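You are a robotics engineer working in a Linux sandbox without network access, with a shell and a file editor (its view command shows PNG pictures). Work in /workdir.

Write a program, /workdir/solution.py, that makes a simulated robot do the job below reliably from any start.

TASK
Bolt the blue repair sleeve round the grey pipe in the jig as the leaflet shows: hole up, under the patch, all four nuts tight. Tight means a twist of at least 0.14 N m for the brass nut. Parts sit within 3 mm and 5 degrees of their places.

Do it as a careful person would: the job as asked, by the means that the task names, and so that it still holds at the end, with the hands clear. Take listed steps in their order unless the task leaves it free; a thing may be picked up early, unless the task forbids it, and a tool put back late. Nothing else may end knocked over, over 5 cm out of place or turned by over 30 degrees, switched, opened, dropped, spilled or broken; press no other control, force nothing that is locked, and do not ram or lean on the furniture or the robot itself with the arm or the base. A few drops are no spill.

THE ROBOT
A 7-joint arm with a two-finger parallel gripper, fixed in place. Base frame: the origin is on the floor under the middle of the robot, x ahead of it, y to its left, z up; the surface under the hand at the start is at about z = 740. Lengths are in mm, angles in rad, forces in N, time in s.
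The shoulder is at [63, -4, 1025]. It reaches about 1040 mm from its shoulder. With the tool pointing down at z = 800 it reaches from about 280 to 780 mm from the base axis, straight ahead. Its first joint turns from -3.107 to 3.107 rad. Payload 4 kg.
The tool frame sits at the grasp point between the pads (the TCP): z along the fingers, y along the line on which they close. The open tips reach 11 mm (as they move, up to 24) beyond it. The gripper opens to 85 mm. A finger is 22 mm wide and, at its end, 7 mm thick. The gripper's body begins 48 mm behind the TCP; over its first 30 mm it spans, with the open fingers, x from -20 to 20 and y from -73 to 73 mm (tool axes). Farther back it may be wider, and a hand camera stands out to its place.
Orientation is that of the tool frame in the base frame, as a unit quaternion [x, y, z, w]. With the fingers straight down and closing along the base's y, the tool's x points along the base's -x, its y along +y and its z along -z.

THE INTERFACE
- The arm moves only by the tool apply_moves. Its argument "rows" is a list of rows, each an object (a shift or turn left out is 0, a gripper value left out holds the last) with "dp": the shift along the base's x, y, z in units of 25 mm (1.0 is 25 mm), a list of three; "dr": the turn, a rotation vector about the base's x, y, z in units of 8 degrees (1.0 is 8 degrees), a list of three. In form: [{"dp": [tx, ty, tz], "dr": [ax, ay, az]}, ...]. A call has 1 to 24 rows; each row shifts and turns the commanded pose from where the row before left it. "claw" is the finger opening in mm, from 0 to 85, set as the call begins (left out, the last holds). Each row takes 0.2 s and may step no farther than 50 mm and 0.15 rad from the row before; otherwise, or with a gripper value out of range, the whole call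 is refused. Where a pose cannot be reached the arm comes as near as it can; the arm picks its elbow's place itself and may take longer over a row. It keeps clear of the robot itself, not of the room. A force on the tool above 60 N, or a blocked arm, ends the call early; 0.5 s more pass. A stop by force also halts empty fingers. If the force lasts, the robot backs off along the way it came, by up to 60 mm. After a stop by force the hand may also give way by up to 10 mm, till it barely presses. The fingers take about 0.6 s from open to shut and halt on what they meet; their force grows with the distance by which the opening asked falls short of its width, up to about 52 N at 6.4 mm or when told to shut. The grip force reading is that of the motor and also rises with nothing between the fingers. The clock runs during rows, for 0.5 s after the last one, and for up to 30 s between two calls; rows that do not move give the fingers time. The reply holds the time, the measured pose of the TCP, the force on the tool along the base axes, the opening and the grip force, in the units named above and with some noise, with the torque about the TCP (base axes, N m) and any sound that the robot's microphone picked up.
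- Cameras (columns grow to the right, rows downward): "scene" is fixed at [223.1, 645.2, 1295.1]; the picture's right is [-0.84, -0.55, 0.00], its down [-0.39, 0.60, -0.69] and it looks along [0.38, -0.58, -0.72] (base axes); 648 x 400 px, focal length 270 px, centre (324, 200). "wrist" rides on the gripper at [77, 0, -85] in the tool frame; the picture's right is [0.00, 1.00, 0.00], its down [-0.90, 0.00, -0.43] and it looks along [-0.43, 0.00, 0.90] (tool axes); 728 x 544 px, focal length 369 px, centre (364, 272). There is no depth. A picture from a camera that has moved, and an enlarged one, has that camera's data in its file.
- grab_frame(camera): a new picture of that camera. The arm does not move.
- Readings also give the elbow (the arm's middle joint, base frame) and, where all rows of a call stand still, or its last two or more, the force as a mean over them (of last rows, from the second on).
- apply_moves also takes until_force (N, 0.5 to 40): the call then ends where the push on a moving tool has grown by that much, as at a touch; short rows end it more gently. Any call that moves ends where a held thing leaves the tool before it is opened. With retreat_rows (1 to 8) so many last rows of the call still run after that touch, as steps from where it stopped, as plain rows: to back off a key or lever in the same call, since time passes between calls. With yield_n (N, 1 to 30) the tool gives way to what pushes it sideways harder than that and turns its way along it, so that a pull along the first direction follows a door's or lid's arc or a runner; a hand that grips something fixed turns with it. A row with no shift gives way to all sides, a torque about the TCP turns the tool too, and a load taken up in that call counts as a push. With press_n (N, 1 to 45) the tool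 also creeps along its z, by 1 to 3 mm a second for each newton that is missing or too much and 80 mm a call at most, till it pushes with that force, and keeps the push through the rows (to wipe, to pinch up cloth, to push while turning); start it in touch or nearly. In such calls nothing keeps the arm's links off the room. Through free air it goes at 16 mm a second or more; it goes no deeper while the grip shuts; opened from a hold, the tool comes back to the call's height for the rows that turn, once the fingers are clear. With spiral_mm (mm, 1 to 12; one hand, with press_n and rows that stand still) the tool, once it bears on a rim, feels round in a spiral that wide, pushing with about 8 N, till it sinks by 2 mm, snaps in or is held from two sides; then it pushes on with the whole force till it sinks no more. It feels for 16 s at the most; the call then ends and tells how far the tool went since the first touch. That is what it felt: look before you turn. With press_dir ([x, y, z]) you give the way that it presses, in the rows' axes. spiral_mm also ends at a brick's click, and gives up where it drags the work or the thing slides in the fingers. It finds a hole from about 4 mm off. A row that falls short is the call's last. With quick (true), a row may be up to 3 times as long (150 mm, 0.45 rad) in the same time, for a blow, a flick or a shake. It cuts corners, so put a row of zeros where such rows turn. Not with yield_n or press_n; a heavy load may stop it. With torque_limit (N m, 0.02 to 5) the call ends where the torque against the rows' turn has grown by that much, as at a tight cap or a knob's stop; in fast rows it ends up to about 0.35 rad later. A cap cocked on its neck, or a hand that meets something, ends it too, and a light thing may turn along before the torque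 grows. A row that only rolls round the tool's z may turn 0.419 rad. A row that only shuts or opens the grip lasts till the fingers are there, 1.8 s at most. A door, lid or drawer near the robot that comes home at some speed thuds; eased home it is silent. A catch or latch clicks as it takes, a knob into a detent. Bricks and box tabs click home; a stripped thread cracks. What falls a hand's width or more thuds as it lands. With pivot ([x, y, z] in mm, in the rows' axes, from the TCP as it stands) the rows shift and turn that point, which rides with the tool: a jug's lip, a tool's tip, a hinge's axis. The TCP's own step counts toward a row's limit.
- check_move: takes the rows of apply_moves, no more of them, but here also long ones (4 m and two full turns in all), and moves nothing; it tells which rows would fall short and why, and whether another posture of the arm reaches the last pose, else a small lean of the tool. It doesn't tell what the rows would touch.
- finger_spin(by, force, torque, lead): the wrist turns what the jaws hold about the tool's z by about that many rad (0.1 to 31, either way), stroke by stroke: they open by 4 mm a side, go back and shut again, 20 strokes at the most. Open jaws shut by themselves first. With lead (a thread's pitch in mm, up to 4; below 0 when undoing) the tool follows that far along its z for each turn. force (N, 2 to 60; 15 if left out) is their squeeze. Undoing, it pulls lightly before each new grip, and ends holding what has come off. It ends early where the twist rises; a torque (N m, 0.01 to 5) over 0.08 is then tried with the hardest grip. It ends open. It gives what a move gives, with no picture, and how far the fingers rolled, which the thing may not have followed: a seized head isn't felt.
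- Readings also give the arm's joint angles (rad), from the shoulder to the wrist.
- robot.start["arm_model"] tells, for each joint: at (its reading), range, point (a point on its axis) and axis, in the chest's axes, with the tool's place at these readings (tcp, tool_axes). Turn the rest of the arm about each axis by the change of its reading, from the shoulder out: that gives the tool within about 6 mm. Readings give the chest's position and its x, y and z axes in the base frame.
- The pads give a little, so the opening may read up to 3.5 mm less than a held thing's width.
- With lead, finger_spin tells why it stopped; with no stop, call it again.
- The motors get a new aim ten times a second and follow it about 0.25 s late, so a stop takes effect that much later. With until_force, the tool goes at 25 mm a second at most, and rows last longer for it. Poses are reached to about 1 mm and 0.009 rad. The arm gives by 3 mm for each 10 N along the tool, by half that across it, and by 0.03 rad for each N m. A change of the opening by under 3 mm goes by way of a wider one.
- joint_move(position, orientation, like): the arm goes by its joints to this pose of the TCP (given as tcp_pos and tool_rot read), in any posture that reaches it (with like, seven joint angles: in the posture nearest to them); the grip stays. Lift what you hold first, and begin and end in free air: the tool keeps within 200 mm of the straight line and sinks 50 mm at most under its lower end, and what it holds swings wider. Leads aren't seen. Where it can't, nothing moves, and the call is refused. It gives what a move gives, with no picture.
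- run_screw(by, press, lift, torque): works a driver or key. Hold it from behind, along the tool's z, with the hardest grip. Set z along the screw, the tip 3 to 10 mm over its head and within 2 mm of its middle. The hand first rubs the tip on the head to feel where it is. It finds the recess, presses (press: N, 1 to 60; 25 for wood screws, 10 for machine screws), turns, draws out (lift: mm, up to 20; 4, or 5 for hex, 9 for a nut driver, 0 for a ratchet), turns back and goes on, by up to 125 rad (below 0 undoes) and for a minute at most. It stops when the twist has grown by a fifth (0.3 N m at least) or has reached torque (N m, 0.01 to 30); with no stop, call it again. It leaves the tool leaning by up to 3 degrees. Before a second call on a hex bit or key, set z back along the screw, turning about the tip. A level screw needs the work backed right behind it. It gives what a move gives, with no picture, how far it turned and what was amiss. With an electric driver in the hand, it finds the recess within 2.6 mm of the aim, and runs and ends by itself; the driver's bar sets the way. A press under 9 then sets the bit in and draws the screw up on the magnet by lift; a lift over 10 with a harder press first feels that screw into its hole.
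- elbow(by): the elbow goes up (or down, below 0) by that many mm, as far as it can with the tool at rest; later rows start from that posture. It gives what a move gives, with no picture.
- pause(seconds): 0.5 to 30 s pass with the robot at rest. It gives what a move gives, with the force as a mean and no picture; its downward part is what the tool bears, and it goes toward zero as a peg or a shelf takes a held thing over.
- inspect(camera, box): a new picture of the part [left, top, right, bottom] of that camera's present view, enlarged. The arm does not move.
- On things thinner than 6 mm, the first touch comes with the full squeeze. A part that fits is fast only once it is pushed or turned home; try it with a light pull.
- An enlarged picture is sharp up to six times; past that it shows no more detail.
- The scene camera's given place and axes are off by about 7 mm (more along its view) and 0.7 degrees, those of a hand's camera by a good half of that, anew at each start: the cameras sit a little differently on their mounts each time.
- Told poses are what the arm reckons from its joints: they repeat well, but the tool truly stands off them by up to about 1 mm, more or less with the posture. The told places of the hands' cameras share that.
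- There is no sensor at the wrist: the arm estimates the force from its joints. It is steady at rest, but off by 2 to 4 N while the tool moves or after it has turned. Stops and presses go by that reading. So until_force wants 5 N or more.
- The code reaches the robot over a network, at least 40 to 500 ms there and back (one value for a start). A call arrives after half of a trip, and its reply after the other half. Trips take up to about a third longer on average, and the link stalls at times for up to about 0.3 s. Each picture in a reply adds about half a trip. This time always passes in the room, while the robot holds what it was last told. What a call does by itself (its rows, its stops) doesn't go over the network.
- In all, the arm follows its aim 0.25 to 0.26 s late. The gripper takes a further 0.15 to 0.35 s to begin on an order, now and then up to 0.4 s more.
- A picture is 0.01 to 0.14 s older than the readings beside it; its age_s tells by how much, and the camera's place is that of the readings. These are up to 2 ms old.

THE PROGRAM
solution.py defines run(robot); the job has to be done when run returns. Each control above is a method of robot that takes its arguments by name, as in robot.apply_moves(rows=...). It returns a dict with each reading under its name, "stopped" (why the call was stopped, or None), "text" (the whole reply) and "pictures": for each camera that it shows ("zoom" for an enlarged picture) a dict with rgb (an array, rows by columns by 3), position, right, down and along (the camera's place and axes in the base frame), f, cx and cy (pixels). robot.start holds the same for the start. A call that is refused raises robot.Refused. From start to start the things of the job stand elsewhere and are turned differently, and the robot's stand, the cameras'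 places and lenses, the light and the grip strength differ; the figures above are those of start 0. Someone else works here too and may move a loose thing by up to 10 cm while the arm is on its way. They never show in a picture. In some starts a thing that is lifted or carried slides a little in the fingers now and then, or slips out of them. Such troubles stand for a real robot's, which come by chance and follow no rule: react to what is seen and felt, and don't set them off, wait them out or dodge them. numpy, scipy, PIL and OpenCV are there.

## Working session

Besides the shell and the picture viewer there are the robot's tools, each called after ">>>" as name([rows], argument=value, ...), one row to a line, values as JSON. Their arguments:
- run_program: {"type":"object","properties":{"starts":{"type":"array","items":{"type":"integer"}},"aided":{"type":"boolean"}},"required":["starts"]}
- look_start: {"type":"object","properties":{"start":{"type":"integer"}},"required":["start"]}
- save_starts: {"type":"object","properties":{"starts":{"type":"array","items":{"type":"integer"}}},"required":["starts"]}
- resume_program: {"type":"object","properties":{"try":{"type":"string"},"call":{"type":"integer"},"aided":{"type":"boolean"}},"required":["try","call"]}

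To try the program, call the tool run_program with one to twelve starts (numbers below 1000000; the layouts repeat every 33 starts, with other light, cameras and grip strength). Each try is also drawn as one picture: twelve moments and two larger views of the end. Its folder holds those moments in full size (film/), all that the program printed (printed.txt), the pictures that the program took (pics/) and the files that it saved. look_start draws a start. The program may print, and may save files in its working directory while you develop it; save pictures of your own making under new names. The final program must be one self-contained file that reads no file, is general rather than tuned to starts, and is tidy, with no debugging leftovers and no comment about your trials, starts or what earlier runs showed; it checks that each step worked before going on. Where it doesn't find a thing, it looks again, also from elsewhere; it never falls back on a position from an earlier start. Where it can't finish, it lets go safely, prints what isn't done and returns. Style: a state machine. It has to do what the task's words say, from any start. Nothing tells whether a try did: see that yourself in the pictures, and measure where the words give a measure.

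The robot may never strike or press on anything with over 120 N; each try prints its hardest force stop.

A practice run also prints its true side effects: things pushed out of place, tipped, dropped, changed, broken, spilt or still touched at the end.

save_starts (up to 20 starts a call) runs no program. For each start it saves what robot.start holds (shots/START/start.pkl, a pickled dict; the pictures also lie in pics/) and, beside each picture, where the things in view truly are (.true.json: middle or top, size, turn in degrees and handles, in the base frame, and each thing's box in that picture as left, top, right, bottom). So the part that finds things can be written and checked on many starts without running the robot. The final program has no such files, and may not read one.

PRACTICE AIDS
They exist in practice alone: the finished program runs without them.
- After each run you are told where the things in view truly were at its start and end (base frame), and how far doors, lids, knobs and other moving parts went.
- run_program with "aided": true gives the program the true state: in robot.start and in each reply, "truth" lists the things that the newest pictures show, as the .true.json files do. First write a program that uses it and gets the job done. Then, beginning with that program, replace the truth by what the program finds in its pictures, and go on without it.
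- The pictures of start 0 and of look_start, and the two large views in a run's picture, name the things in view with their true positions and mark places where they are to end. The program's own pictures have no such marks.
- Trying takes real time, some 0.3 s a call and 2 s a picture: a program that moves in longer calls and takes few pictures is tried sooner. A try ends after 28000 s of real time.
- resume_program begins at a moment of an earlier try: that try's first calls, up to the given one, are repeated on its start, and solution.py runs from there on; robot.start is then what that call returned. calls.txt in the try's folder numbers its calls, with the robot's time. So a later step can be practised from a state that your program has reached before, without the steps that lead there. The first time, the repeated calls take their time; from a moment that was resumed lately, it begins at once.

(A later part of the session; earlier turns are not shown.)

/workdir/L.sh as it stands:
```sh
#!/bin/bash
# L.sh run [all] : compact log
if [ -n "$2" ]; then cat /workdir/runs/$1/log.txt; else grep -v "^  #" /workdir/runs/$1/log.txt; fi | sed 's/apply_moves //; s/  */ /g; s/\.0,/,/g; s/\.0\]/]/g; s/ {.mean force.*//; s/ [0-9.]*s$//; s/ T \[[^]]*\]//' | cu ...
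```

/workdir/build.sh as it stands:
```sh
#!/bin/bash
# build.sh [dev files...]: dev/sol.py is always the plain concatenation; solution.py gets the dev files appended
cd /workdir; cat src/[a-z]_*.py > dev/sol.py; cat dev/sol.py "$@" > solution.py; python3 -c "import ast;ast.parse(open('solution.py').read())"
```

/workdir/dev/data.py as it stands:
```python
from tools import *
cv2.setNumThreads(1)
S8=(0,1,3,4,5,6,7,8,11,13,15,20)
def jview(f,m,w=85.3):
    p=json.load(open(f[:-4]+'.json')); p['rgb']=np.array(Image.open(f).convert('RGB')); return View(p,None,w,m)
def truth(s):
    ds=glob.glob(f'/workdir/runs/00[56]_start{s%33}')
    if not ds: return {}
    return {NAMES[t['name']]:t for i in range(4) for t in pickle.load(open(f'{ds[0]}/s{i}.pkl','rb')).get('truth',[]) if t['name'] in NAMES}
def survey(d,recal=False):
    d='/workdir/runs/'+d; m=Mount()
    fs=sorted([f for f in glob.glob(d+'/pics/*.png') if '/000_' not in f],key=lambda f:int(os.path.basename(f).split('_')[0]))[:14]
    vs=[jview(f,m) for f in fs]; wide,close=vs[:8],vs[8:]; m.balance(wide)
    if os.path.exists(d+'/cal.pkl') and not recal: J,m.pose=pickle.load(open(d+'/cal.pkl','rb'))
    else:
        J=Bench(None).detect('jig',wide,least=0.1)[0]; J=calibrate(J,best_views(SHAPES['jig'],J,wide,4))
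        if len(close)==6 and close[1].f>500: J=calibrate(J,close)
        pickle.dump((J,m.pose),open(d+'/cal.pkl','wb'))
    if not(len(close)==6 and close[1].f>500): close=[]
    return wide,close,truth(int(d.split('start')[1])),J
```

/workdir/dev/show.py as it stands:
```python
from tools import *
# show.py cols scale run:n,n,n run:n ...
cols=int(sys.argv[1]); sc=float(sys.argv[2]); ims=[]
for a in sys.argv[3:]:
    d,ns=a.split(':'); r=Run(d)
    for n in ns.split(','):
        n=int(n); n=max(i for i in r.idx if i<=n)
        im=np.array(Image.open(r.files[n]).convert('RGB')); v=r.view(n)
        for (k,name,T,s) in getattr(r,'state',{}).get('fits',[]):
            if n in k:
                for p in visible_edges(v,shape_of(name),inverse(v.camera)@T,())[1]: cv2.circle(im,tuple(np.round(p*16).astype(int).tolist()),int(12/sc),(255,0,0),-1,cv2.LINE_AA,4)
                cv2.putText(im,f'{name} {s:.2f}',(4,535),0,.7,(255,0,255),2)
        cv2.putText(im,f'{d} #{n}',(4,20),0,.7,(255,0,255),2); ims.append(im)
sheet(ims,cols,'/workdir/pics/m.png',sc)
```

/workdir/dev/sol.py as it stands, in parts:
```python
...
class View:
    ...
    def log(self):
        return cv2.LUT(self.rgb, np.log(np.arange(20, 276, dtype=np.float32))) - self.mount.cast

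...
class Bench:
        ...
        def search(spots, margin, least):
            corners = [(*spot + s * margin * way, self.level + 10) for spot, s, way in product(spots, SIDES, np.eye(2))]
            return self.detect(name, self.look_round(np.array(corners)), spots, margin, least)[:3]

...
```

>>> run_program(starts=[264,265,267,269,272,273,275,277,281,284], aided=true)

```text
start 264: the program ran to its end; ended at 1009 s after 491 calls; force stops 0; side effects: none; picture: runs/018_start264/film.png
truly, at the start (base frame, mm): studded lower shell middle [441.0, 131.0, 766.0], turned 142.0 degrees; holed grey pipe middle [416.0, 508.0, 753.0], turned 15.0 degrees; rubber patch middle [408.0, 389.0, 748.0], turned 34.0 degrees; arched upper shell middle [585.0, 101.0, 750.0], turned -78.0 degrees; thick washer middle [516.0, 374.0, 767.0], turned -82.0 degrees; thick washer middle [521.0, 334.0, 767.0], turned -82.0 degrees; thick washer middle [527.0, 294.0, 767.0], turned -82.0 degrees; thick washer middle [533.0, 255.0, 767.0], turned -82.0 degrees; brass nut middle [476.0, 368.0, 771.0], turned -82.0 degrees; brass nut middle [482.0, 328.0, 771.0], turned -82.0 degrees; brass nut middle [488.0, 289.0, 771.0], turned -82.0 degrees; brass nut middle [493.0, 249.0, 771.0], turned -82.0 degrees; purple drip tube middle [379.0, 550.0, 744.0]; peg board middle [505.0, 311.0, 755.0], turned -82.0 degrees; purple plug middle [481.0, 558.0, 747.0], turned -72.0 degrees; purple plug middle [466.0, 604.0, 747.0], turned -72.0 degrees
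truly, at the end (base frame, mm): studded lower shell middle [605.0, 280.0, 776.0], turned 90.0 degrees; holed grey pipe middle [605.0, 282.0, 772.0], turned -90.0 degrees; arched upper shell middle [606.0, 281.0, 782.0], turned -91.0 degrees; thick washer middle [636.0, 297.0, 793.0], turned -56.0 degrees; thick washer middle [575.0, 264.0, 793.0], turned -98.0 degrees; thick washer middle [636.0, 264.0, 793.0], turned -97.0 degrees; thick washer middle [575.0, 298.0, 793.0], turned -100.0 degrees; brass nut middle [636.0, 297.0, 806.0], turned -16.0 degrees; brass nut middle [575.0, 263.0, 806.0], turned -16.0 degrees; brass nut middle [636.0, 263.0, 806.0], turned -16.0 degrees; brass nut middle [575.0, 297.0, 806.0], turned -2.0 degrees; peg board middle [503.0, 312.0, 755.0], turned -81.0 degrees; tee socket wrench middle [715.0, 88.0, 808.0], turned -81.0 degrees; pipe rest middle [548.0, 514.0, 752.0], turned 21.0 degrees; wrench block middle [715.0, 88.0, 760.0], turned -81.0 degrees; sleeve leaflet middle [897.0, 311.0, 873.0], turned -91.0 degrees
lower_shell: the lower shell has left the fingers
pipe: the pipe has left the fingers
patch: the patch has left the fingers
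upper_shell: the upper shell has left the fingers
washers: the fingers did not close on the washer 4
washers: the fingers did not close on the washer 4

start 265: the program ran to its end; ended at 1646 s after 550 calls; force stops 0; side effects: rs upper on the floor; picture: runs/018_start265/film.png
truly, at the start (base frame, mm): studded lower shell middle [396.0, 80.0, 766.0], turned -40.0 degrees; holed grey pipe middle [455.0, 220.0, 753.0], turned 87.0 degrees; rubber patch middle [371.0, 385.0, 748.0], turned -68.0 degrees; arched upper shell middle [558.0, 60.0, 750.0], turned -180.0 degrees; thick washer middle [421.0, 288.0, 767.0], turned -112.0 degrees; thick washer middle [407.0, 251.0, 767.0], turned -112.0 degrees; thick washer middle [392.0, 214.0, 767.0], turned -112.0 degrees; thick washer middle [377.0, 177.0, 767.0], turned -112.0 degrees; brass nut middle [384.0, 303.0, 771.0], turned -112.0 degrees; brass nut middle [369.0, 266.0, 771.0], turned -112.0 degrees; brass nut middle [355.0, 229.0, 771.0], turned -112.0 degrees; brass nut middle [340.0, 192.0, 771.0], turned -112.0 degrees; tee socket wrench middle [656.0, 80.0, 808.0], turned -74.0 degrees; peg board middle [381.0, 240.0, 755.0], turned -112.0 degrees; wrench block middle [656.0, 80.0, 760.0], turned -74.0 degrees
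truly, at the end (base frame, mm): studded lower shell middle [354.0, 396.0, 766.0], turned -60.0 degrees; holed grey pipe middle [319.0, 457.0, 758.0], turned 120.0 degrees; rubber patch middle [303.0, 446.0, 750.0], turned -49.0 degrees; sleeve leaflet middle [842.0, 312.0, 873.0], turned -85.0 degrees; tee socket wrench middle [656.0, 80.0, 808.0], turned -74.0 degrees; wrench block middle [656.0, 80.0, 760.0], turned -74.0 degrees; pipe rest middle [560.0, 430.0, 752.0], turned 0.0 degrees; peg board middle [378.0, 243.0, 755.0], turned -110.0 degrees; purple plug middle [511.0, 490.0, 747.0], turned -90.0 degrees
lower_shell: the lower shell has left the fingers
pipe: the pipe has left the fingers
patch: the patch has left the fingers
upper_shell: the upper shell has left the fingers
upper_shell: the upper shell is not to be found
recover: the upper shell is not to be found
recover: the upper shell is not to be found
Not done: fitting the upper shell, fitting the washer 1, fitting the washer 2, fitting the washer 3, fitting the washer 4, fitting the nut 1, fitting the nut 2, fitting the nut 3, fitting the nut 4, tightening the nut 1, tightening the nut 2, tightening the nut 3, tightening the nut 4

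start 267: the program ran to its end; ended at 1098 s after 438 calls; force stops 0; side effects: none; picture: runs/018_start267/film.png
truly, at the start (base frame, mm): studded lower shell middle [599.0, 126.0, 766.0], turned 160.0 degrees; holed grey pipe middle [577.0, 280.0, 753.0], turned 103.0 degrees; rubber patch middle [805.0, 343.0, 748.0], turned -145.0 degrees; arched upper shell middle [700.0, 98.0, 750.0], turned -170.0 degrees; thick washer middle [518.0, 357.0, 767.0], turned -90.0 degrees; thick washer middle [518.0, 317.0, 767.0], turned -90.0 degrees; thick washer middle [518.0, 277.0, 767.0], turned -90.0 degrees; thick washer middle [518.0, 237.0, 767.0], turned -90.0 degrees; brass nut middle [478.0, 357.0, 771.0], turned -90.0 degrees; brass nut middle [478.0, 317.0, 771.0], turned -90.0 degrees; brass nut middle [478.0, 277.0, 771.0], turned -90.0 degrees; brass nut middle [478.0, 237.0, 771.0], turned -90.0 degrees; peg board middle [498.0, 297.0, 755.0], turned -90.0 degrees; tee socket wrench middle [824.0, 76.0, 808.0], turned -74.0 degrees
truly, at the end (base frame, mm): studded lower shell middle [705.0, 280.0, 776.0], turned 90.0 degrees; holed grey pipe middle [705.0, 279.0, 772.0], turned 90.0 degrees; arched upper shell middle [705.0, 280.0, 782.0], turned -90.0 degrees; thick washer middle [675.0, 263.0, 793.0], turned -110.0 degrees; thick washer middle [735.0, 297.0, 793.0], turned 27.0 degrees; thick washer middle [675.0, 297.0, 793.0], turned -95.0 degrees; thick washer middle [736.0, 264.0, 793.0], turned -105.0 degrees; brass nut middle [675.0, 263.0, 806.0], turned -31.0 degrees; brass nut middle [736.0, 297.0, 806.0], turned -151.0 degrees; brass nut middle [675.0, 297.0, 806.0], turned -30.0 degrees; brass nut middle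 [736.0, 263.0, 806.0], turned -136.0 degrees; peg board middle [498.0, 297.0, 755.0], turned -90.0 degrees; tee socket wrench middle [824.0, 76.0, 808.0], turned -74.0 degrees; pipe rest middle [710.0, 480.0, 752.0], turned 0.0 degrees; wrench block middle [824.0, 76.0, 760.0], turned -74.0 degrees; sleeve leaflet middle [977.0, 367.0, 873.0], turned -95.0 degrees
lower_shell: the lower shell has left the fingers
pipe: the pipe has left the fingers
patch: the patch has left the fingers
upper_shell: the upper shell has left the fingers

start 269: the program ran to its end; ended at 828 s after 385 calls; force stops 0; side effects: none; picture: runs/018_start269/film.png
truly, at the start (base frame, mm): studded lower shell middle [597.0, 62.0, 766.0], turned -50.0 degrees; holed grey pipe middle [495.0, 455.0, 753.0], turned 105.0 degrees; rubber patch middle [477.0, 398.0, 748.0], turned 97.0 degrees; arched upper shell middle [792.0, 283.0, 750.0], turned 11.0 degrees; thick washer middle [557.0, 286.0, 767.0], turned -94.0 degrees; thick washer middle [554.0, 246.0, 767.0], turned -94.0 degrees; thick washer middle [551.0, 206.0, 767.0], turned -94.0 degrees; thick washer middle [548.0, 167.0, 767.0], turned -94.0 degrees; brass nut middle [517.0, 289.0, 771.0], turned -94.0 degrees; brass nut middle [514.0, 249.0, 771.0], turned -94.0 degrees; brass nut middle [511.0, 209.0, 771.0], turned -94.0 degrees; brass nut middle [508.0, 169.0, 771.0], turned -94.0 degrees; tee socket wrench middle [735.0, 49.0, 808.0], turned -103.0 degrees; wrench block middle [735.0, 49.0, 760.0], turned -103.0 degrees; peg board middle [532.0, 228.0, 755.0], turned -94.0 degrees
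truly, at the end (base frame, mm): studded lower shell middle [705.0, 230.0, 776.0], turned -90.0 degrees; holed grey pipe middle [705.0, 230.0, 772.0], turned 90.0 degrees; arched upper shell middle [705.0, 230.0, 782.0], turned 89.0 degrees; thick washer middle [735.0, 247.0, 793.0], turned -102.0 degrees; thick washer middle [675.0, 213.0, 793.0], turned -121.0 degrees; thick washer middle [735.0, 213.0, 793.0], turned -114.0 degrees; thick washer middle [675.0, 247.0, 793.0], turned -89.0 degrees; brass nut middle [736.0, 247.0, 806.0], turned -31.0 degrees; brass nut middle [675.0, 213.0, 806.0], turned -31.0 degrees; brass nut middle [736.0, 213.0, 806.0], turned -31.0 degrees; brass nut middle [675.0, 247.0, 806.0], turned -16.0 degrees; tee socket wrench middle [735.0, 49.0, 808.0], turned -103.0 degrees; peg board middle [532.0, 228.0, 755.0], turned -94.0 degrees; wrench block middle [735.0, 49.0, 760.0], turned -103.0 degrees; pipe rest middle [710.0, 430.0, 752.0], turned 0.0 degrees; sleeve leaflet middle [975.0, 227.0, 873.0], turned -95.0 degrees
lower_shell: the lower shell has left the fingers
pipe: the pipe has left the fingers
patch: the patch has left the fingers
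upper_shell: the upper shell has left the fingers

start 272: the program ran to its end; ended at 1508 s after 632 calls; force stops 0; side effects: none; picture: runs/018_start272/film.png
truly, at the start (base frame, mm): studded lower shell middle [383.0, 75.0, 766.0], turned 166.0 degrees; holed grey pipe middle [552.0, 240.0, 770.0], turned -24.0 degrees; rubber patch middle [409.0, 416.0, 748.0], turned -27.0 degrees; arched upper shell middle [517.0, 53.0, 750.0], turned -151.0 degrees; thick washer middle [415.0, 306.0, 767.0], turned -88.0 degrees; thick washer middle [416.0, 266.0, 767.0], turned -88.0 degrees; thick washer middle [418.0, 226.0, 767.0], turned -88.0 degrees; thick washer middle [419.0, 186.0, 767.0], turned -88.0 degrees; brass nut middle [375.0, 305.0, 771.0], turned -88.0 degrees; brass nut middle [376.0, 265.0, 771.0], turned -88.0 degrees; brass nut middle [378.0, 225.0, 771.0], turned -88.0 degrees; brass nut middle [379.0, 185.0, 771.0], turned -88.0 degrees; tee socket wrench middle [630.0, 76.0, 808.0], turned -99.0 degrees; wrench block middle [630.0, 76.0, 760.0], turned -99.0 degrees; peg board middle [397.0, 246.0, 755.0], turned -88.0 degrees
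truly, at the end (base frame, mm): studded lower shell middle [555.0, 230.0, 776.0], turned 90.0 degrees; holed grey pipe middle [555.0, 230.0, 772.0], turned -90.0 degrees; arched upper shell middle [555.0, 230.0, 782.0], turned -91.0 degrees; thick washer middle [525.0, 213.0, 793.0], turned -109.0 degrees; thick washer middle [585.0, 246.0, 793.0], turned -109.0 degrees; thick washer middle [525.0, 247.0, 793.0], turned -93.0 degrees; thick washer middle [585.0, 212.0, 793.0], turned -91.0 degrees; brass nut middle [524.0, 213.0, 806.0], turned -31.0 degrees; brass nut middle [586.0, 247.0, 806.0], turned -31.0 degrees; brass nut middle [525.0, 247.0, 806.0], turned -16.0 degrees; brass nut middle [585.0, 213.0, 806.0], turned -16.0 degrees; tee socket wrench middle [630.0, 76.0, 808.0], turned -99.0 degrees; peg board middle [397.0, 246.0, 755.0], turned -88.0 degrees; wrench block middle [630.0, 76.0, 760.0], turned -99.0 degrees; pipe rest middle [560.0, 431.0, 752.0], turned -1.0 degrees; purple plug middle [511.0, 490.0, 747.0], turned -90.0 degrees
survey: the pipe is not to be found
clear_jig: the pipe has left the fingers
lower_shell: the arm stopped (stopped in row 7: the held thing left the tool; the commanded pose is now the measured one)
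patch: the patch has left the fingers
upper_shell: the arm stopped (stopped in row 8: the held thing left the tool; the commanded pose is now the measured one)

start 273: the program ran to its end; ended at 1117 s after 466 calls; force stops 0; side effects: none; picture: runs/018_start273/film.png
truly, at the start (base frame, mm): studded lower shell middle [385.0, 134.0, 766.0], turned -150.0 degrees; holed grey pipe middle [662.0, 466.0, 753.0], turned -103.0 degrees; rubber patch middle [378.0, 512.0, 748.0], turned -81.0 degrees; arched upper shell middle [532.0, 138.0, 750.0], turned -77.0 degrees; thick washer middle [423.0, 303.0, 767.0], turned -117.0 degrees; thick washer middle [405.0, 267.0, 767.0], turned -117.0 degrees; brass nut middle [424.0, 392.0, 771.0], turned -117.0 degrees; brass nut middle [406.0, 357.0, 771.0], turned -117.0 degrees; brass nut middle [387.0, 321.0, 771.0], turned -117.0 degrees; brass nut middle [369.0, 286.0, 771.0], turned -117.0 degrees; tee socket wrench middle [647.0, 177.0, 808.0], turned -70.0 degrees; wrench block middle [647.0, 177.0, 760.0], turned -70.0 degrees
truly, at the end (base frame, mm): studded lower shell middle [555.0, 331.0, 776.0], turned -90.0 degrees; holed grey pipe middle [555.0, 328.0, 772.0], turned -90.0 degrees; arched upper shell middle [555.0, 330.0, 782.0], turned -90.0 degrees; thick washer middle [585.0, 348.0, 793.0], turned -114.0 degrees; thick washer middle [524.0, 314.0, 793.0], turned -124.0 degrees; thick washer middle [585.0, 314.0, 793.0], turned -126.0 degrees; thick washer middle [525.0, 347.0, 793.0], turned -127.0 degrees; brass nut middle [585.0, 348.0, 806.0], turned -62.0 degrees; brass nut middle [524.0, 313.0, 806.0], turned -61.0 degrees; brass nut middle [585.0, 314.0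, 806.0], turned -61.0 degrees; brass nut middle [524.0, 347.0, 806.0], turned -45.0 degrees; tee socket wrench middle [647.0, 177.0, 808.0], turned -70.0 degrees; peg board middle [414.0, 329.0, 755.0], turned -118.0 degrees; wrench block middle [647.0, 177.0, 760.0], turned -70.0 degrees; pipe rest middle [568.0, 527.0, 752.0], turned 6.0 degrees; sleeve leaflet middle [833.0, 323.0, 873.0], turned -87.0 degrees
lower_shell: the lower shell has left the fingers
pipe: the pipe has left the fingers
patch: the patch has left the fingers
upper_shell: the upper shell has left the fingers

start 275: the program ran to its end; ended at 536 s after 233 calls; force stops 0; side effects: none; picture: runs/018_start275/film.png
truly, at the start (base frame, mm): studded lower shell middle [396.0, 1.0, 766.0], turned -145.0 degrees; holed grey pipe middle [504.0, 405.0, 758.0], turned -83.0 degrees; rubber patch middle [391.0, 310.0, 748.0], turned 150.0 degrees; arched upper shell middle [539.0, -9.0, 750.0], turned -112.0 degrees; thick washer middle [462.0, 231.0, 767.0], turned -88.0 degrees; thick washer middle [463.0, 191.0, 767.0], turned -88.0 degrees; thick washer middle [464.0, 151.0, 767.0], turned -88.0 degrees; thick washer middle [465.0, 111.0, 767.0], turned -88.0 degrees; brass nut middle [422.0, 230.0, 771.0], turned -88.0 degrees; brass nut middle [423.0, 190.0, 771.0], turned -88.0 degrees; brass nut middle [424.0, 150.0, 771.0], turned -88.0 degrees; brass nut middle [425.0, 110.0, 771.0], turned -88.0 degrees; tee socket wrench middle [650.0, 19.0, 808.0], turned -94.0 degrees; peg board middle [444.0, 171.0, 755.0], turned -88.0 degrees; wrench block middle [650.0, 19.0, 760.0], turned -94.0 degrees; pipe rest middle [516.0, 368.0, 752.0], turned 21.0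 degrees
truly, at the end (base frame, mm): studded lower shell middle [555.0, 181.0, 776.0], turned 90.0 degrees; holed grey pipe middle [555.0, 180.0, 772.0], turned -90.0 degrees; rubber patch middle [540.0, 194.0, 788.0], turned -94.0 degrees; arched upper shell middle [539.0, -9.0, 750.0], turned -112.0 degrees; thick washer middle [462.0, 232.0, 767.0], turned -88.0 degrees; thick washer middle [463.0, 192.0, 767.0], turned -88.0 degrees; thick washer middle [464.0, 152.0, 767.0], turned -88.0 degrees; thick washer middle [466.0, 112.0, 767.0], turned -88.0 degrees; brass nut middle [422.0, 230.0, 771.0], turned -88.0 degrees; brass nut middle [423.0, 190.0, 771.0], turned -88.0 degrees; brass nut middle [424.0, 150.0, 771.0], turned -88.0 degrees; brass nut middle [426.0, 110.0, 771.0], turned -88.0 degrees; peg board middle [444.0, 171.0, 755.0], turned -88.0 degrees; tee socket wrench middle [650.0, 19.0, 808.0], turned -94.0 degrees; wrench block middle [650.0, 19.0, 760.0], turned -94.0 degrees; pipe rest middle [516.0, 368.0, 752.0], turned 21.0 degrees
lower_shell: the lower shell has left the fingers
pipe: the pipe has left the fingers
patch: the patch has left the fingers
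clear_jig: no grip on the patch is free
clear_jig: no grip on the patch is free
clear_jig: no grip on the patch is free
Not done: fitting the patch, fitting the upper shell, fitting the washer 1, fitting the washer 2, fitting the washer 3, fitting the washer 4, fitting the nut 1, fitting the nut 2, fitting the nut 3, fitting the nut 4, tightening the nut 1, tightening the nut 2, tightening the nut 3, tightening the nut 4

start 277: the program ran to its end; ended at 1088 s after 496 calls; force stops 0; side effects: none; picture: runs/018_start277/film.png
truly, at the start (base frame, mm): studded lower shell middle [426.0, 104.0, 766.0], turned 49.0 degrees; holed grey pipe middle [593.0, 336.0, 763.0], turned -165.0 degrees; rubber patch middle [437.0, 493.0, 748.0], turned -177.0 degrees; arched upper shell middle [560.0, 97.0, 750.0], turned 55.0 degrees; thick washer middle [435.0, 430.0, 767.0], turned -89.0 degrees; thick washer middle [436.0, 390.0, 767.0], turned -89.0 degrees; thick washer middle [437.0, 350.0, 767.0], turned -89.0 degrees; thick washer middle [438.0, 310.0, 767.0], turned -89.0 degrees; brass nut middle [396.0, 389.0, 771.0], turned -89.0 degrees; brass nut middle [397.0, 349.0, 771.0], turned -89.0 degrees; brass nut middle [398.0, 309.0, 771.0], turned -89.0 degrees; tee socket wrench middle [661.0, 71.0, 808.0], turned -95.0 degrees; wrench block middle [661.0, 71.0, 760.0], turned -95.0 degrees; peg board middle [417.0, 369.0, 755.0], turned -89.0 degrees; pipe rest middle [610.0, 480.0, 752.0], turned 0.0 degrees; sleeve leaflet middle [873.0, 337.0, 873.0], turned -91.0 degrees
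truly, at the end (base frame, mm): studded lower shell middle [605.0, 280.0, 776.0], turned 90.0 degrees; holed grey pipe middle [605.0, 282.0, 772.0], turned 90.0 degrees; arched upper shell middle [605.0, 281.0, 782.0], turned 91.0 degrees; thick washer middle [635.0, 298.0, 793.0], turned -111.0 degrees; thick washer middle [575.0, 263.0, 793.0], turned -114.0 degrees; thick washer middle [635.0, 264.0, 793.0], turned -96.0 degrees; thick washer middle [575.0, 297.0, 793.0], turned -96.0 degrees; brass nut middle [636.0, 297.0, 806.0], turned -46.0 degrees; brass nut middle [575.0, 263.0, 806.0], turned -30.0 degrees; brass nut middle [636.0, 263.0, 806.0], turned -31.0 degrees; brass nut middle [575.0, 297.0, 806.0], turned -30.0 degrees; tee socket wrench middle [661.0, 71.0, 808.0], turned -95.0 degrees; peg board middle [417.0, 369.0, 755.0], turned -89.0 degrees; pipe rest middle [608.0, 490.0, 752.0], turned 7.0 degrees; wrench block middle [661.0, 71.0, 760.0], turned -95.0 degrees; sleeve leaflet middle [873.0, 337.0, 873.0], turned -91.0 degrees
clear_jig: the pipe has left the fingers
lower_shell: the lower shell has left the fingers
patch: the patch has left the fingers
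upper_shell: the upper shell has left the fingers

start 281: the program ran to its end; ended at 1060 s after 464 calls; force stops 0; side effects: none; picture: runs/018_start281/film.png
truly, at the start (base frame, mm): studded lower shell middle [417.0, 32.0, 766.0], turned -147.0 degrees; holed grey pipe middle [463.0, 518.0, 757.0], turned 78.0 degrees; rubber patch middle [350.0, 364.0, 748.0], turned -14.0 degrees; arched upper shell middle [561.0, 67.0, 750.0], turned -68.0 degrees; thick washer middle [426.0, 284.0, 767.0], turned -93.0 degrees; thick washer middle [424.0, 244.0, 767.0], turned -93.0 degrees; thick washer middle [422.0, 204.0, 767.0], turned -93.0 degrees; thick washer middle [419.0, 164.0, 767.0], turned -93.0 degrees; brass nut middle [386.0, 286.0, 771.0], turned -93.0 degrees; brass nut middle [384.0, 246.0, 771.0], turned -93.0 degrees; brass nut middle [382.0, 206.0, 771.0], turned -93.0 degrees; brass nut middle [379.0, 166.0, 771.0], turned -93.0 degrees; tee socket wrench middle [667.0, 24.0, 808.0], turned -109.0 degrees; wrench block middle [667.0, 24.0, 760.0], turned -109.0 degrees; peg board middle [403.0, 225.0, 755.0], turned -93.0 degrees; sleeve leaflet middle [844.0, 280.0, 873.0], turned -84.0 degrees
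truly, at the end (base frame, mm): studded lower shell middle [555.0, 231.0, 776.0], turned -90.0 degrees; holed grey pipe middle [555.0, 229.0, 772.0], turned 90.0 degrees; arched upper shell middle [555.0, 231.0, 782.0], turned -90.0 degrees; thick washer middle [585.0, 247.0, 793.0], turned -115.0 degrees; thick washer middle [524.0, 214.0, 793.0], turned -99.0 degrees; thick washer middle [585.0, 214.0, 793.0], turned -106.0 degrees; thick washer middle [524.0, 247.0, 793.0], turned -75.0 degrees; brass nut middle [585.0, 248.0, 806.0], turned -31.0 degrees; brass nut middle [524.0, 214.0, 806.0], turned -31.0 degrees; brass nut middle [585.0, 214.0, 806.0], turned -30.0 degrees; brass nut middle [524.0, 248.0, 806.0], turned -16.0 degrees; peg board middle [403.0, 225.0, 755.0], turned -93.0 degrees; tee socket wrench middle [667.0, 24.0, 808.0], turned -109.0 degrees; pipe rest middle [478.0, 459.0, 752.0], turned 12.0 degrees; wrench block middle [667.0, 24.0, 760.0], turned -109.0 degrees; sleeve leaflet middle [844.0, 280.0, 873.0], turned -84.0 degrees
lower_shell: the lower shell has left the fingers
pipe: the pipe has left the fingers
patch: the patch has left the fingers
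upper_shell: the upper shell has left the fingers

start 284: the program ran to its end; ended at 1102 s after 487 calls; force stops 0; side effects: none; picture: runs/018_start284/film.png
truly, at the start (base frame, mm): studded lower shell middle [546.0, 36.0, 766.0], turned -92.0 degrees; holed grey pipe middle [710.0, 229.0, 770.0], turned -1.0 degrees; rubber patch middle [626.0, 360.0, 748.0], turned -166.0 degrees; arched upper shell middle [683.0, 51.0, 750.0], turned -61.0 degrees; thick washer middle [552.0, 377.0, 767.0], turned -91.0 degrees; thick washer middle [552.0, 337.0, 767.0], turned -91.0 degrees; thick washer middle [551.0, 297.0, 767.0], turned -91.0 degrees; thick washer middle [551.0, 257.0, 767.0], turned -91.0 degrees; brass nut middle [512.0, 378.0, 771.0], turned -91.0 degrees; brass nut middle [512.0, 338.0, 771.0], turned -91.0 degrees; brass nut middle [511.0, 298.0, 771.0], turned -91.0 degrees; brass nut middle [511.0, 258.0, 771.0], turned -91.0 degrees; peg board middle [531.0, 318.0, 755.0], turned -91.0 degrees; purple drip tube middle [562.0, 514.0, 744.0]; pipe rest middle [710.0, 430.0, 752.0], turned 0.0 degrees; purple plug middle [661.0, 490.0, 747.0], turned -90.0 degrees
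truly, at the end (base frame, mm): studded lower shell middle [705.0, 231.0, 776.0], turned -90.0 degrees; holed grey pipe middle [705.0, 231.0, 772.0], turned -90.0 degrees; arched upper shell middle [705.0, 231.0, 782.0], turned -92.0 degrees; thick washer middle [674.0, 214.0, 793.0], turned -113.0 degrees; thick washer middle [735.0, 247.0, 793.0], turned -117.0 degrees; thick washer middle [674.0, 248.0, 793.0], turned -113.0 degrees; thick washer middle [735.0, 214.0, 793.0], turned -106.0 degrees; brass nut middle [674.0, 214.0, 806.0], turned -31.0 degrees; brass nut middle [736.0, 247.0, 806.0], turned -106.0 degrees; brass nut middle [675.0, 248.0, 806.0], turned -31.0 degrees; brass nut middle [735.0, 213.0, 806.0], turned -32.0 degrees; peg board middle [531.0, 318.0, 755.0], turned -90.0 degrees; pipe rest middle [710.0, 430.0, 752.0], turned 0.0 degrees; tee socket wrench middle [827.0, 16.0, 808.0], turned -93.0 degrees; sleeve leaflet middle [970.0, 321.0, 873.0], turned -92.0 degrees; purple plug middle [661.0, 490.0, 747.0], turned -90.0 degrees
clear_jig: the pipe has left the fingers
clear_jig: the pipe is not to be found
clear_jig: the pipe is not to be found
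lower_shell: the lower shell has left the fingers
patch: the patch has left the fingers
upper_shell: the upper shell has left the fingers
```

```bash
cd /workdir; ./build.sh; cat K.sh; grep -n "INJECT" runs/018_start265/log.txt | cut -c1-120; awk '/INJECT drop upper/{f=1} f' runs/018_start265/log.txt | grep -v '^  #' | cut -c1-210 | head -60
```

```text
#!/bin/bash
# K.sh run from to : very compact log between two patterns
/workdir/L.sh $1 | sed -n "/$2/,/$3/p" | grep -v "^PLAN.*NONE\|^=====\|^STUD\|TEXT\|HOLD-FAIL.*\[\]" | sed 's/ off \[[^]]*\]//; s/ moved \[[^]]*\] \[[^]]*\]//; s/ hold \[[^]]*\]//; s/ goal.*//; s/ yaw [-0-9.]*//; s/washer /w/; s/nut /n/; s/\([0-9][0-9]\)\.[0-9]\b/\1/g; s/ z \[ *-*0\. *-*0\. -1\.\]//; s/truth/T/; s/tilt /t/g; s/True/+/; s/False/-/' | uniq | cut -c1-130
96:INJECT drop lower shell 0.7030352892367211 [508.67 186.89 821.02]
202:INJECT drop pipe 0.001 [429.47 168.69 851.52]
286:INJECT drop patch 0.07798007277546185 [386.87 374.19 842.52]
364:INJECT drop upper shell 0.041807412289895596 [560.17  38.89 861.22]
INJECT drop upper shell 0.041807412289895596 [560.17  38.89 861.22]
TROUBLE the upper shell has left the fingers
HOLD-FAIL upper shell [] truth [558.0, 60.0, 767.0] -180 tilt 0 d=1.1 #265
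===== recover 614.0 #268
EXAMINE upper shell False 0.06 [560.8 71.4 759.5] yaw -0.1 tilt 179.8 off [ 2.3  10.79 18.74] truth [436.0, 17.0, 750.0] 142 tilt 179 d=136.1 #278 11.7s
DETECT upper shell [0.49, 0.49, 0.44, 0.38] [555.4 231.1 773.9] yaw -89.9 tilt 178.3 truth [436.0, 17.0, 750.0] 142 tilt 179 d=245.1 143.9s
EXAMINE upper shell True 0.46 [555.4 231.6 771.7] yaw -89.8 tilt 179.2 off [ 0.01  0.58 -2.29] truth [436.0, 17.0, 750.0] 142 tilt 179 d=245.6 #294 28.0s
===== clear_jig 704.6 #294
===== lower_shell 704.6 #294
===== pipe 704.6 #294
===== patch 704.6 #294
CONFIRM lower shell True 0.64 [555.4 231.6 751.1] yaw -89.8 tilt 0.0 off [-0.15  0.36 -0.  ] truth [555.0, 230.0, 776.0] -90 tilt 0 d=1.7 #295 0.4s
===== upper_shell 704.6 #295
PLAN upper shell 0.0s NONE
PLAN upper shell 1.0s NONE
PLAN upper shell 1.0s NONE
PLAN upper shell 1.0s NONE
PLAN upper shell 1.0s NONE
PLAN upper shell 1.0s NONE
PLAN upper shell 1.0s NONE
PLAN upper shell 1.0s NONE
PLAN upper shell 0.9s NONE
PLAN upper shell 1.0s NONE
PLAN upper shell 1.0s NONE
PLAN upper shell 1.0s NONE
PLAN upper shell 0.9s NONE
PLAN upper shell 1.0s NONE
PLAN upper shell 1.0s NONE
PLAN upper shell 1.0s NONE
PLAN upper shell 0.1s hold [-0.   31.53 -6.48] z [ 0.   -0.07  1.  ] w 60 op 68 cost 48 goal [355.6 396.7 762.2] yaw -60.0 tilt 180.0
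CONFIRM upper shell False 0.35 [555.6 231.5 771.7] yaw -89.9 tilt 179.2 off [ 0.2  -0.15 -0.  ] truth [436.0, 17.0, 750.0] 142 tilt 179 d=245.6 #297 0.6s
PLAN upper shell 0.0s NONE
PLAN upper shell 1.0s NONE
PLAN upper shell 1.1s NONE
PLAN upper shell 1.0s NONE
PLAN upper shell 1.1s NONE
PLAN upper shell 1.1s NONE
PLAN upper shell 1.1s NONE
PLAN upper shell 1.1s NONE
PLAN upper shell 1.1s NONE
PLAN upper shell 1.1s NONE
PLAN upper shell 1.1s NONE
PLAN upper shell 1.1s NONE
PLAN upper shell 1.1s NONE
PLAN upper shell 1.1s NONE
PLAN upper shell 1.1s NONE
PLAN upper shell 1.1s NONE
PLAN upper shell 0.1s hold [-0.   31.53 -6.48] z [ 0.   -0.07  1.  ] w 60 op 68 cost 48 goal [355.6 396.7 762.2] yaw -60.0 tilt 180.0
HOLD upper shell [0.3 0.3] moved [0. 0. 0.] [0. 0. 0.] [553.9 231.4 804.2] yaw -89.8 tilt 179.3 truth [436.0, 17.0, 750.0] 142 tilt 179 d=244.7 #302 1.1s
HOLD upper shell [0.33 0.35] moved [0. 0. 0.] [0. 0. 0.] [355.5 396.5 812.7] yaw -59.8 tilt 179.7 truth [436.0, 17.0, 750.0] 142 tilt 179 d=388.0 #304 0.4s
EXAMINE upper shell False 0.25 [355.2 397.1 761.4] yaw 120.3 tilt 178.6 off [-0.03  0.11 -0.62] truth [436.0, 17.0, 750.0] 142 tilt 179 d=388.6 #316 11.2s
DETECT upper shell [0.07, 0.07, 0.06, 0.02] NONE 105.7s
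DETECT upper shell [0.45, 0.44, 0.44, 0.44] [435.3 17.6 761.7] yaw -38.4 tilt 178.4 truth [436.0, 17.0, 750.0] 142 tilt 179 d=0.9 126.4s
EXAMINE upper shell True 0.50 [436.0 17.3 762.2] yaw -38.3 tilt 178.3 off [ 0.72 -0.3   0.58] truth [436.0, 17.0, 750.0] 142 tilt 179 d=0.3 #348 10.6s
PLAN upper shell 0.0s NONE
PLAN upper shell 0.7s NONE
PLAN upper shell 0.7s NONE
PLAN upper shell 0.7s NONE
PLAN upper shell 0.7s NONE
PLAN upper shell 0.7s NONE
```

```bash
cd /workdir; awk '/#348/{f=1} f' runs/018_start265/log.txt | grep -v '^  #\|PLAN.*NONE' | sed 's/ off \[[^]]*\]//; s/ moved \[[^]]*\] \[[^]]*\]//' | cut -c1-180 | head -14; echo; ./K.sh 018_start272 "DETECT pipe " "clear_jig" | head -24; echo; ./K.sh 018_start284 "INJECT drop pipe" "lower shell" | head -50
```

```text
EXAMINE upper shell True 0.50 [436.0 17.3 762.2] yaw -38.3 tilt 178.3 truth [436.0, 17.0, 750.0] 142 tilt 179 d=0.3 #348 10.6s
PLAN upper shell 0.6s hold [  0.   -38.96  -8.67] z [-0.    0.57  0.82] w 60 op 68 cost 134 goal [364.7 391.5 782.7] yaw 60.0 tilt 90.0
CONFIRM upper shell True 0.57 [436.5 17.6 762.0] yaw -38.4 tilt 178.3 truth [436.0, 17.0, 750.0] 142 tilt 179 d=0.8 #353 0.2s
PLAN upper shell 0.5s hold [  0.   -38.96  -8.67] z [-0.    0.57  0.82] w 60 op 68 cost 134 goal [364.7 391.5 782.7] yaw 60.0 tilt 90.0
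HOLD upper shell [0.57 0.58] [447.2 30.6 788.8] yaw -38.6 tilt 177.9 truth [446.0, 30.0, 777.0] 142 tilt 179 d=1.3 #358 0.3s
HOLD upper shell [0.52 0.51] [364.8 390.5 834.0] yaw 59.8 tilt 92.9 truth [355.0, 395.0, 833.0] -120 tilt 92 d=10.7 #362 0.4s
     TEXT 
EXAMINE upper shell False 0.20 [360.3 400.3 767.5] yaw 120.2 tilt 173.7 truth [-180.0, 863.0, 10.0] -32 tilt 0 d=711.3 #374 9.6s
DETECT upper shell [0.06, 0.03, 0.03, 0.03] NONE 111.4s
DETECT upper shell [0.36, 0.3, 0.27, 0.25] [321.5 392.7 777.8] yaw -148.6 tilt 120.9 truth [-180.0, 863.0, 10.0] -32 tilt 0 d=687.5 149.0s
EXAMINE upper shell False 0.24 [328.3 382.8 786.1] yaw 119.6 tilt 100.8 truth [-180.0, 863.0, 10.0] -32 tilt 0 d=699.3 #408 10.1s
EXAMINE upper shell False 0.25 [354.9 397.4 762.3] yaw 120.3 tilt 179.6 truth [-180.0, 863.0, 10.0] -32 tilt 0 d=709.1 #416 11.6s
EXAMINE upper shell False 0.20 [778.8 195.6 791.0] yaw 94.9 tilt 97.1 truth [-180.0, 863.0, 10.0] -32 tilt 0 d=1168.2 #422 12.3s
TROUBLE the upper shell is not to be found

DETECT pipe rest [0.38, 0.27, 0.23, 0.2] [558 434 740] t0.0 T [560, 430, 752] 0 t0 d=4.4
DETECT lower shell [0.54] [382 77 740] t0.0 T [383, 75, 766] 166 t0 d=2.4
EXAMINE lower shell + 0.56 [382 77 739] t0.0 T [383, 75, 766] 166 t0 d=2.3 #36
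DETECT upper shell [0.58] [516 55 740] t0.0 T [517, 53, 750] -151 t0 d=2.8
EXAMINE upper shell + 0.66 [516 55 740] t0.0 T [517, 53, 750] -151 t0 d=2.4 #44
DETECT pipe [0.33, 0.32, 0.27, 0.27] [766 430 768] t10 T [552, 240, 770] -24 t0 d=286
EXAMINE pipe - 0.33 [764 430 768] t0.0 T [552, 240, 770] -24 t0 d=284 #50
EXAMINE pipe - 0.26 [729 230 756] t0.0 T [552, 240, 770] -24 t0 d=177 #56
EXAMINE pipe - 0.17 [639 708 802] t47 T [552, 240, 770] -24 t0 d=476 #62
DETECT patch [0.72] [407 417 738] t0.0 T [409, 416, 748] -27 t0 d=1.8
EXAMINE patch + 0.64 [408 417 737] t0.0 T [409, 416, 748] -27 t0 d=1.9 #70
DETECT pipe [0.32, 0.29, 0.29, 0.24] [771 430 756] t1.2 T [552, 240, 770] -24 t0 d=290
EXAMINE pipe - 0.37 [771 429 752] t8.3 T [552, 240, 770] -24 t0 d=289 #94
EXAMINE pipe - 0.24 [727 222 762] t21 T [552, 240, 770] -24 t0 d=176 #100
EXAMINE pipe - 0.21 [724 223 768] t24 T [552, 240, 770] -24 t0 d=173 #106
TROUBLE the pipe is not to be found
REGISTER bias [-0.31 1.15 -0.14] told [-0.15 -0.15 0.2 ]
DETECT jig [0.25, 0.09, 0.09, 0.05] [556 239 740] t0.0
CAL [554 234 740] t0.0 0.36 mount [ 3.45 -4.34 -3.94] [-0.11 0.1 0.33]
CAL [554 232 740] t0.0 0.49 mount [ 3.39 -3.78 -4.12] [0.2 0.15 0.38]
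DETECT peg board [0.47, 0.27, 0.24, 0.23] [395 247 740] t0.0 T [397, 246, 755] -88 t0 d=1.8
DETECT wrench [0.65] [629 77 740] t0.0 T [630, 76, 760] -99 t0 d=1.9
DETECT pipe rest [0.39, 0.28, 0.24, 0.18] [558 434 740] t0.0 T [560, 430, 752] 0 t0 d=5.0
DETECT lower shell [0.5, 0.5, 0.33, 0.26] [382 77 740] t0.5 T [383, 75, 766] 166 t0 d=2.8

INJECT drop pipe 0.45652095958001593 [635.37 323.07 820.57]
TROUBLE the pipe has left the fingers
EXAMINE pipe - -0.02 [709 222 782] t6.6 T [667, 341, 784] 2 t27 d=125 #74
DETECT pipe [0.35, 0.3, 0.24, 0.23] [667 341 762] t3.5 T [667, 341, 784] 2 t27 d=0.6
EXAMINE pipe - 0.29 [668 338 764] t3.6 T [667, 341, 784] 2 t27 d=2.8 #86
EXAMINE pipe - 0.21 [637 253 759] t1.7 T [667, 341, 784] 2 t27 d=92 #94
EXAMINE pipe - 0.10 [779 242 769] t7.4 T [667, 341, 784] 2 t27 d=149 #100
DETECT pipe [0.24, 0.24, 0.23, 0.23] [804 208 778] t5.3 T [667, 341, 784] 2 t27 d=191
EXAMINE pipe - 0.09 [809 200 773] t17 T [667, 341, 784] 2 t27 d=200 #124
EXAMINE pipe - 0.12 [820 170 760] t10 T [667, 341, 784] 2 t27 d=229 #130
EXAMINE pipe - 0.09 [819 205 756] t0.0 T [667, 341, 784] 2 t27 d=203 #136
TROUBLE the pipe is not to be found
EXAMINE pipe - -0.02 [700 237 780] t0.0 T [667, 341, 784] 2 t27 d=109 #142
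DETECT pipe [0.31, 0.3, 0.3, 0.28] [774 243 758] t0.1 T [667, 341, 784] 2 t27 d=144
EXAMINE pipe - 0.15 [772 243 769] t0.0 T [667, 341, 784] 2 t27 d=143 #154
EXAMINE pipe - 0.20 [846 330 781] t0.0 T [667, 341, 784] 2 t27 d=180 #160
EXAMINE pipe - 0.22 [675 367 757] t0.0 T [667, 341, 784] 2 t27 d=28 #166
DETECT pipe [0.22, 0.22, 0.2, 0.2] [814 173 759] t1.8 T [667, 341, 784] 2 t27 d=223
EXAMINE pipe - 0.10 [817 177 751] t0.0 T [667, 341, 784] 2 t27 d=222 #189
EXAMINE pipe - 0.24 [773 740 757] t0.0 T [667, 341, 784] 2 t27 d=413 #197
EXAMINE pipe - 0.13 [820 354 784] t0.0 T [667, 341, 784] 2 t27 d=153 #203
TROUBLE the pipe is not to be found
EXAMINE pipe - -0.02 [702 239 780] t21 T [667, 341, 784] 2 t27 d=108 #209
DETECT pipe [0.55, 0.28, 0.25, 0.24] [666 342 783] t15 T [667, 341, 784] 2 t27 d=1.7
EXAMINE pipe + 0.63 [666 342 783] t15 T [667, 341, 784] 2 t27 d=1.7 #221
EXAMINE lower shell + 0.66 [545 37 739] t0.0 T [546, 36, 766] -92 t0 d=1.4 #229
```

```bash
cd /workdir/dev; export OMP_NUM_THREADS=1 OPENBLAS_NUM_THREADS=1; cat tools.py | cut -c1-260; cat t_all.py | cut -c1-260; grep -E '^  #[0-9]+ (grab|inspect)' ../runs/018_start272/log.txt | head -14 | cut -c1-30 | tr '\n' ' '; python3 show.py 3 0.55 018_start272:94,8,6,17,19,22
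```

```text
import sys,pickle,glob,time,json
sys.path.insert(0,'/workdir/dev')
from sol import *
np.set_printoptions(precision=2,suppress=True,linewidth=160)
NAMES={'studded lower shell':'lower shell','arched upper shell':'upper shell','rubber patch':'patch','holed grey pipe':'pipe','peg board':'peg board','pipe rest':'pipe rest','wrench block':'wrench','sleeve leaflet':'leaflet'}
def load(f,mount,opening=85.3):
    d=pickle.load(open(f,'rb')); v=View(list(d['pictures'].values())[0],None,opening,mount); v.truth=d.get('truth',[]); return v
def draw(v,items,others=(),label=None,col=(255,0,0)):
    im=np.ascontiguousarray(np.clip(v.rgb,0,255).astype(np.uint8))
    for sh,T in items:
        if T is None: continue
        for p in visible_edges(v,sh,inverse(v.camera)@T,others)[1]:
            cv2.circle(im,tuple(np.round(p*16).astype(int).tolist()),10,col,-1,cv2.LINE_AA,4)
    if label: cv2.putText(im,label,(4,16),0,.55,(255,0,255),2)
    return im
def sheet(ims,cols,out,sc=1):
    ims=[cv2.resize(i,(int(728*sc),int(544*sc)),interpolation=cv2.INTER_AREA) for i in ims]
    while len(ims)%cols: ims.append(ims[0]*0)
    cv2.imwrite(out,np.vstack([np.hstack(ims[i:i+cols]) for i in range(0,len(ims),cols)])[...,::-1])
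import os
from PIL import Image
class Run:
    """recorded run: views by my call index"""
    def __init__(s,d):
        s.d=d if d.startswith('/') else '/workdir/runs/'+d
        s.start,s.calls=pickle.load(open(s.d+'/calls.pkl','rb'))[:2]; s.mount=Mount()
        fs=sorted([f for f in glob.glob(s.d+'/pics/*.png') if not os.path.basename(f).startswith('000_')],key=lambda f:int(os.path.basename(f).split('_')[0]))
        s.idx=[i+1 for i,c in enumerate(s.calls) if c[2].get('pictures')]
        s.files=dict(zip(s.idx,fs[-len(s.idx):]))
        if os.path.exists(s.d+'/state.pkl'):
            s.state=pickle.load(open(s.d+'/state.pkl','rb')); s.mount.pose=s.state['mount']; s.mount.told=s.state.get('told',NOMINAL_MOUNT); s.mount.cast=s.state['cast'] if 'cast' in s.state else s.mount.cast
    def view(s,n):
        c=s.calls[n-1][2]; p=dict(list(c['pictures'].values())[0]); p['rgb']=np.array(Image.open(s.files[n]).convert('RGB'))
        w=[x[2]['gripper_width'] for x in s.calls[:n] if 'gripper_width' in x[2]][-1]
        r=[x[2] for x in s.calls[:n] if 'tcp_pos' in x[2]][-1]; v=View(p,pose(Rotation.from_quat(r['tool_rot']).as_matrix(),r['tcp_pos']),float(np.clip(w,0,86)),s.mount); v.truth=c.get('truth',[]); v.n=n; return v
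SHAPES['stud']=STUD
from data import *
import sol,resource
SC=[]
for n in ('detect_large','detect_fallen'):
    def mk(f):
        def g(*a):
            for o in f(*a): SC.append(round(float(o[0]),2)); yield o
        return g
    setattr(sol,n,mk(getattr(sol,n)))
for s in map(int,sys.argv[1:]):
    t0=time.time(); wide,close,tr,J=survey(f'008_start{s}',True); vs=wide+close[::2]
    b=Bench(None); b.level=J[2,3]; b.places['jig']=J; out=f'{s} jig {J[:3,3]} {sorted(SC)[::-1][:2]} {time.time()-t0:.0f}s'
    for n in ("peg board", "wrench", "lower shell", "upper shell", "patch", "pipe rest",'pipe'):
        SC.clear(); t0=time.time(); f=b.detect(n,vs)
        if f: b.note(n,f[0])
        d=np.linalg.norm(f[0][:2,3]-tr[n]['centre'][:2]) if f and n in tr else -1
        out+=f' | {n[:6]} {sorted(SC)[::-1][:2]} d{d:.1f} {time.time()-t0:.0f}s'
    print(out,resource.getrusage(0).ru_maxrss//1024,flush=True)
  #4 grab_frame    #6 grab_frame    #8 grab_frame    #10 grab_frame    #13 grab_frame    #15 grab_frame    #17 grab_frame    #19 grab_frame    #21 grab_frame    #22 inspect [259, 122, 459,    #24 grab_frame    #25 inspect [258, 119, 468,    #29 grab_frame    #30 inspect [249, 111, 474,  
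```

View /workdir/pics/m.png

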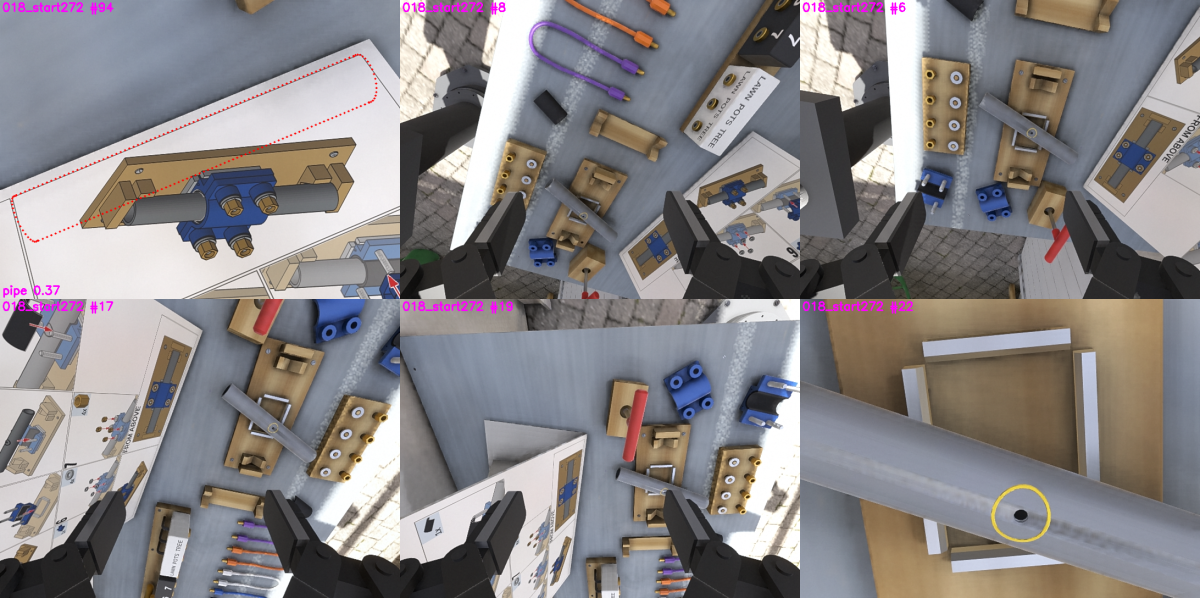

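```bash
cd /workdir; python3 - <<'E'
import glob,re,collections,numpy as np
T=collections.defaultdict(list);F=collections.defaultdict(list);D=collections.defaultdict(list);n=0
for f in sorted(glob.glob('runs/01[0-8]_*/log.txt')):
    L=open(f).read(); n+=1; run=f.split('/')[1].replace('_start',':'); first=L.split('===== clear_jig')[0].split('TROUBLE')[0]; seen=set()
    for m in re.finditer(r'^DETECT ([a-z ]+) \[([^\]]*)\](.*)$',first,re.M):
        if m[1] in seen: continue
        seen.add(m[1]); sc=[float(x) for x in m[2].split(',') if x]; d=re.search(r'd=([\d.]+)',m[3])
        D[m[1]].append((sc[0] if sc else 0,sc[1] if len(sc)>1 else 0,float(d[1]) if d else -1,run))
    for m in re.finditer(r'^EXAMINE ([a-z ]+?)(?: \d)? (True|False) ([-\d.]+) .*d=([\d.]+)',L,re.M):
        (T if float(m[4])<6 else F)[m[1]].append((float(m[3]),run,float(m[4])))
print(n)
for k,v in D.items():
    a=np.array([x[:3] for x in v]); print(k,len(v),'best pct',np.percentile(a[:,0],[0,5,50]).round(2),'bad',[x for x in v if x[2]>12][:10])
for k in T: print(k,'true',len(T[k]),np.percentile([x[0] for x in T[k]],[2,5,10,50]).round(2),'false',sorted(F[k])[::-1][:5])
E
```

```text
68
jig 68 best pct [0.14 0.21 0.38] bad []
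peg board 68 best pct [0.43 0.46 0.53] bad [(0.43, 0.4, 192.4, '018:265')]
wrench 68 best pct [0.5  0.56 0.66] bad []
pipe rest 68 best pct [0.25 0.3  0.39] bad [(0.33, 0.33, 243.6, '012:113'), (0.27, 0.23, 237.6, '014:176')]
lower shell 68 best pct [0.3  0.35 0.51] bad []
upper shell 68 best pct [0.36 0.48 0.57] bad []
pipe 68 best pct [0.33 0.39 0.48] bad [(0.33, 0.31, 309.6, '010:40'), (0.33, 0.32, 286.6, '018:272')]
patch 68 best pct [0.3  0.48 0.66] bad [(0.39, 0.32, 107.0, '010:40'), (0.3, 0.24, 375.1, '014:172'), (0.38, 0.33, 500.4, '015:205')]
lower shell true 113 [0.54 0.56 0.58 0.63] false [(0.67, '018:281', 7.1), (0.65, '011:68', 7.4), (0.64, '015:200', 8.2), (0.63, '011:74', 9.1), (0.61, '018:275', 7.9)]
upper shell true 107 [0.57 0.59 0.61 0.66] false [(0.66, '012:109', 7.5), (0.66, '012:109', 6.7), (0.63, '018:267', 11.9), (0.63, '018:267', 11.9), (0.46, '018:265', 245.6)]
pipe true 125 [0.38 0.4  0.44 0.58] false [(0.37, '018:272', 289.6), (0.37, '018:272', 176.8), (0.34, '015:205', 11.7), (0.33, '018:272', 284.7), (0.33, '011:78', 309.5)]
patch true 166 [0.24 0.28 0.3  0.61] false [(0.68, '015:205', 375.3), (0.65, '015:208', 18.5), (0.65, '015:208', 18.2), (0.63, '018:275', 8.6), (0.63, '018:264', 6.7)]
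nut true 112 [0.46 0.51 0.53 0.62] false [(0.4, '012:113', 19.6), (0.4, '012:113', 18.1), (0.34, '010:41', 101.4), (0.32, '012:113', 43.6), (0.29, '012:113', 40.2)]
peg board true 8 [0.51 0.52 0.52 0.62] false [(0.08, '012:113', 72.7)]
washer true 131 [0.41 0.48 0.52 0.6 ] false [(0.82, '012:101', 41.1), (0.82, '012:101', 38.5), (0.81, '014:184', 40.0), (0.8, '012:101', 34.5), (0.74, '014:185', 44.6)]
```

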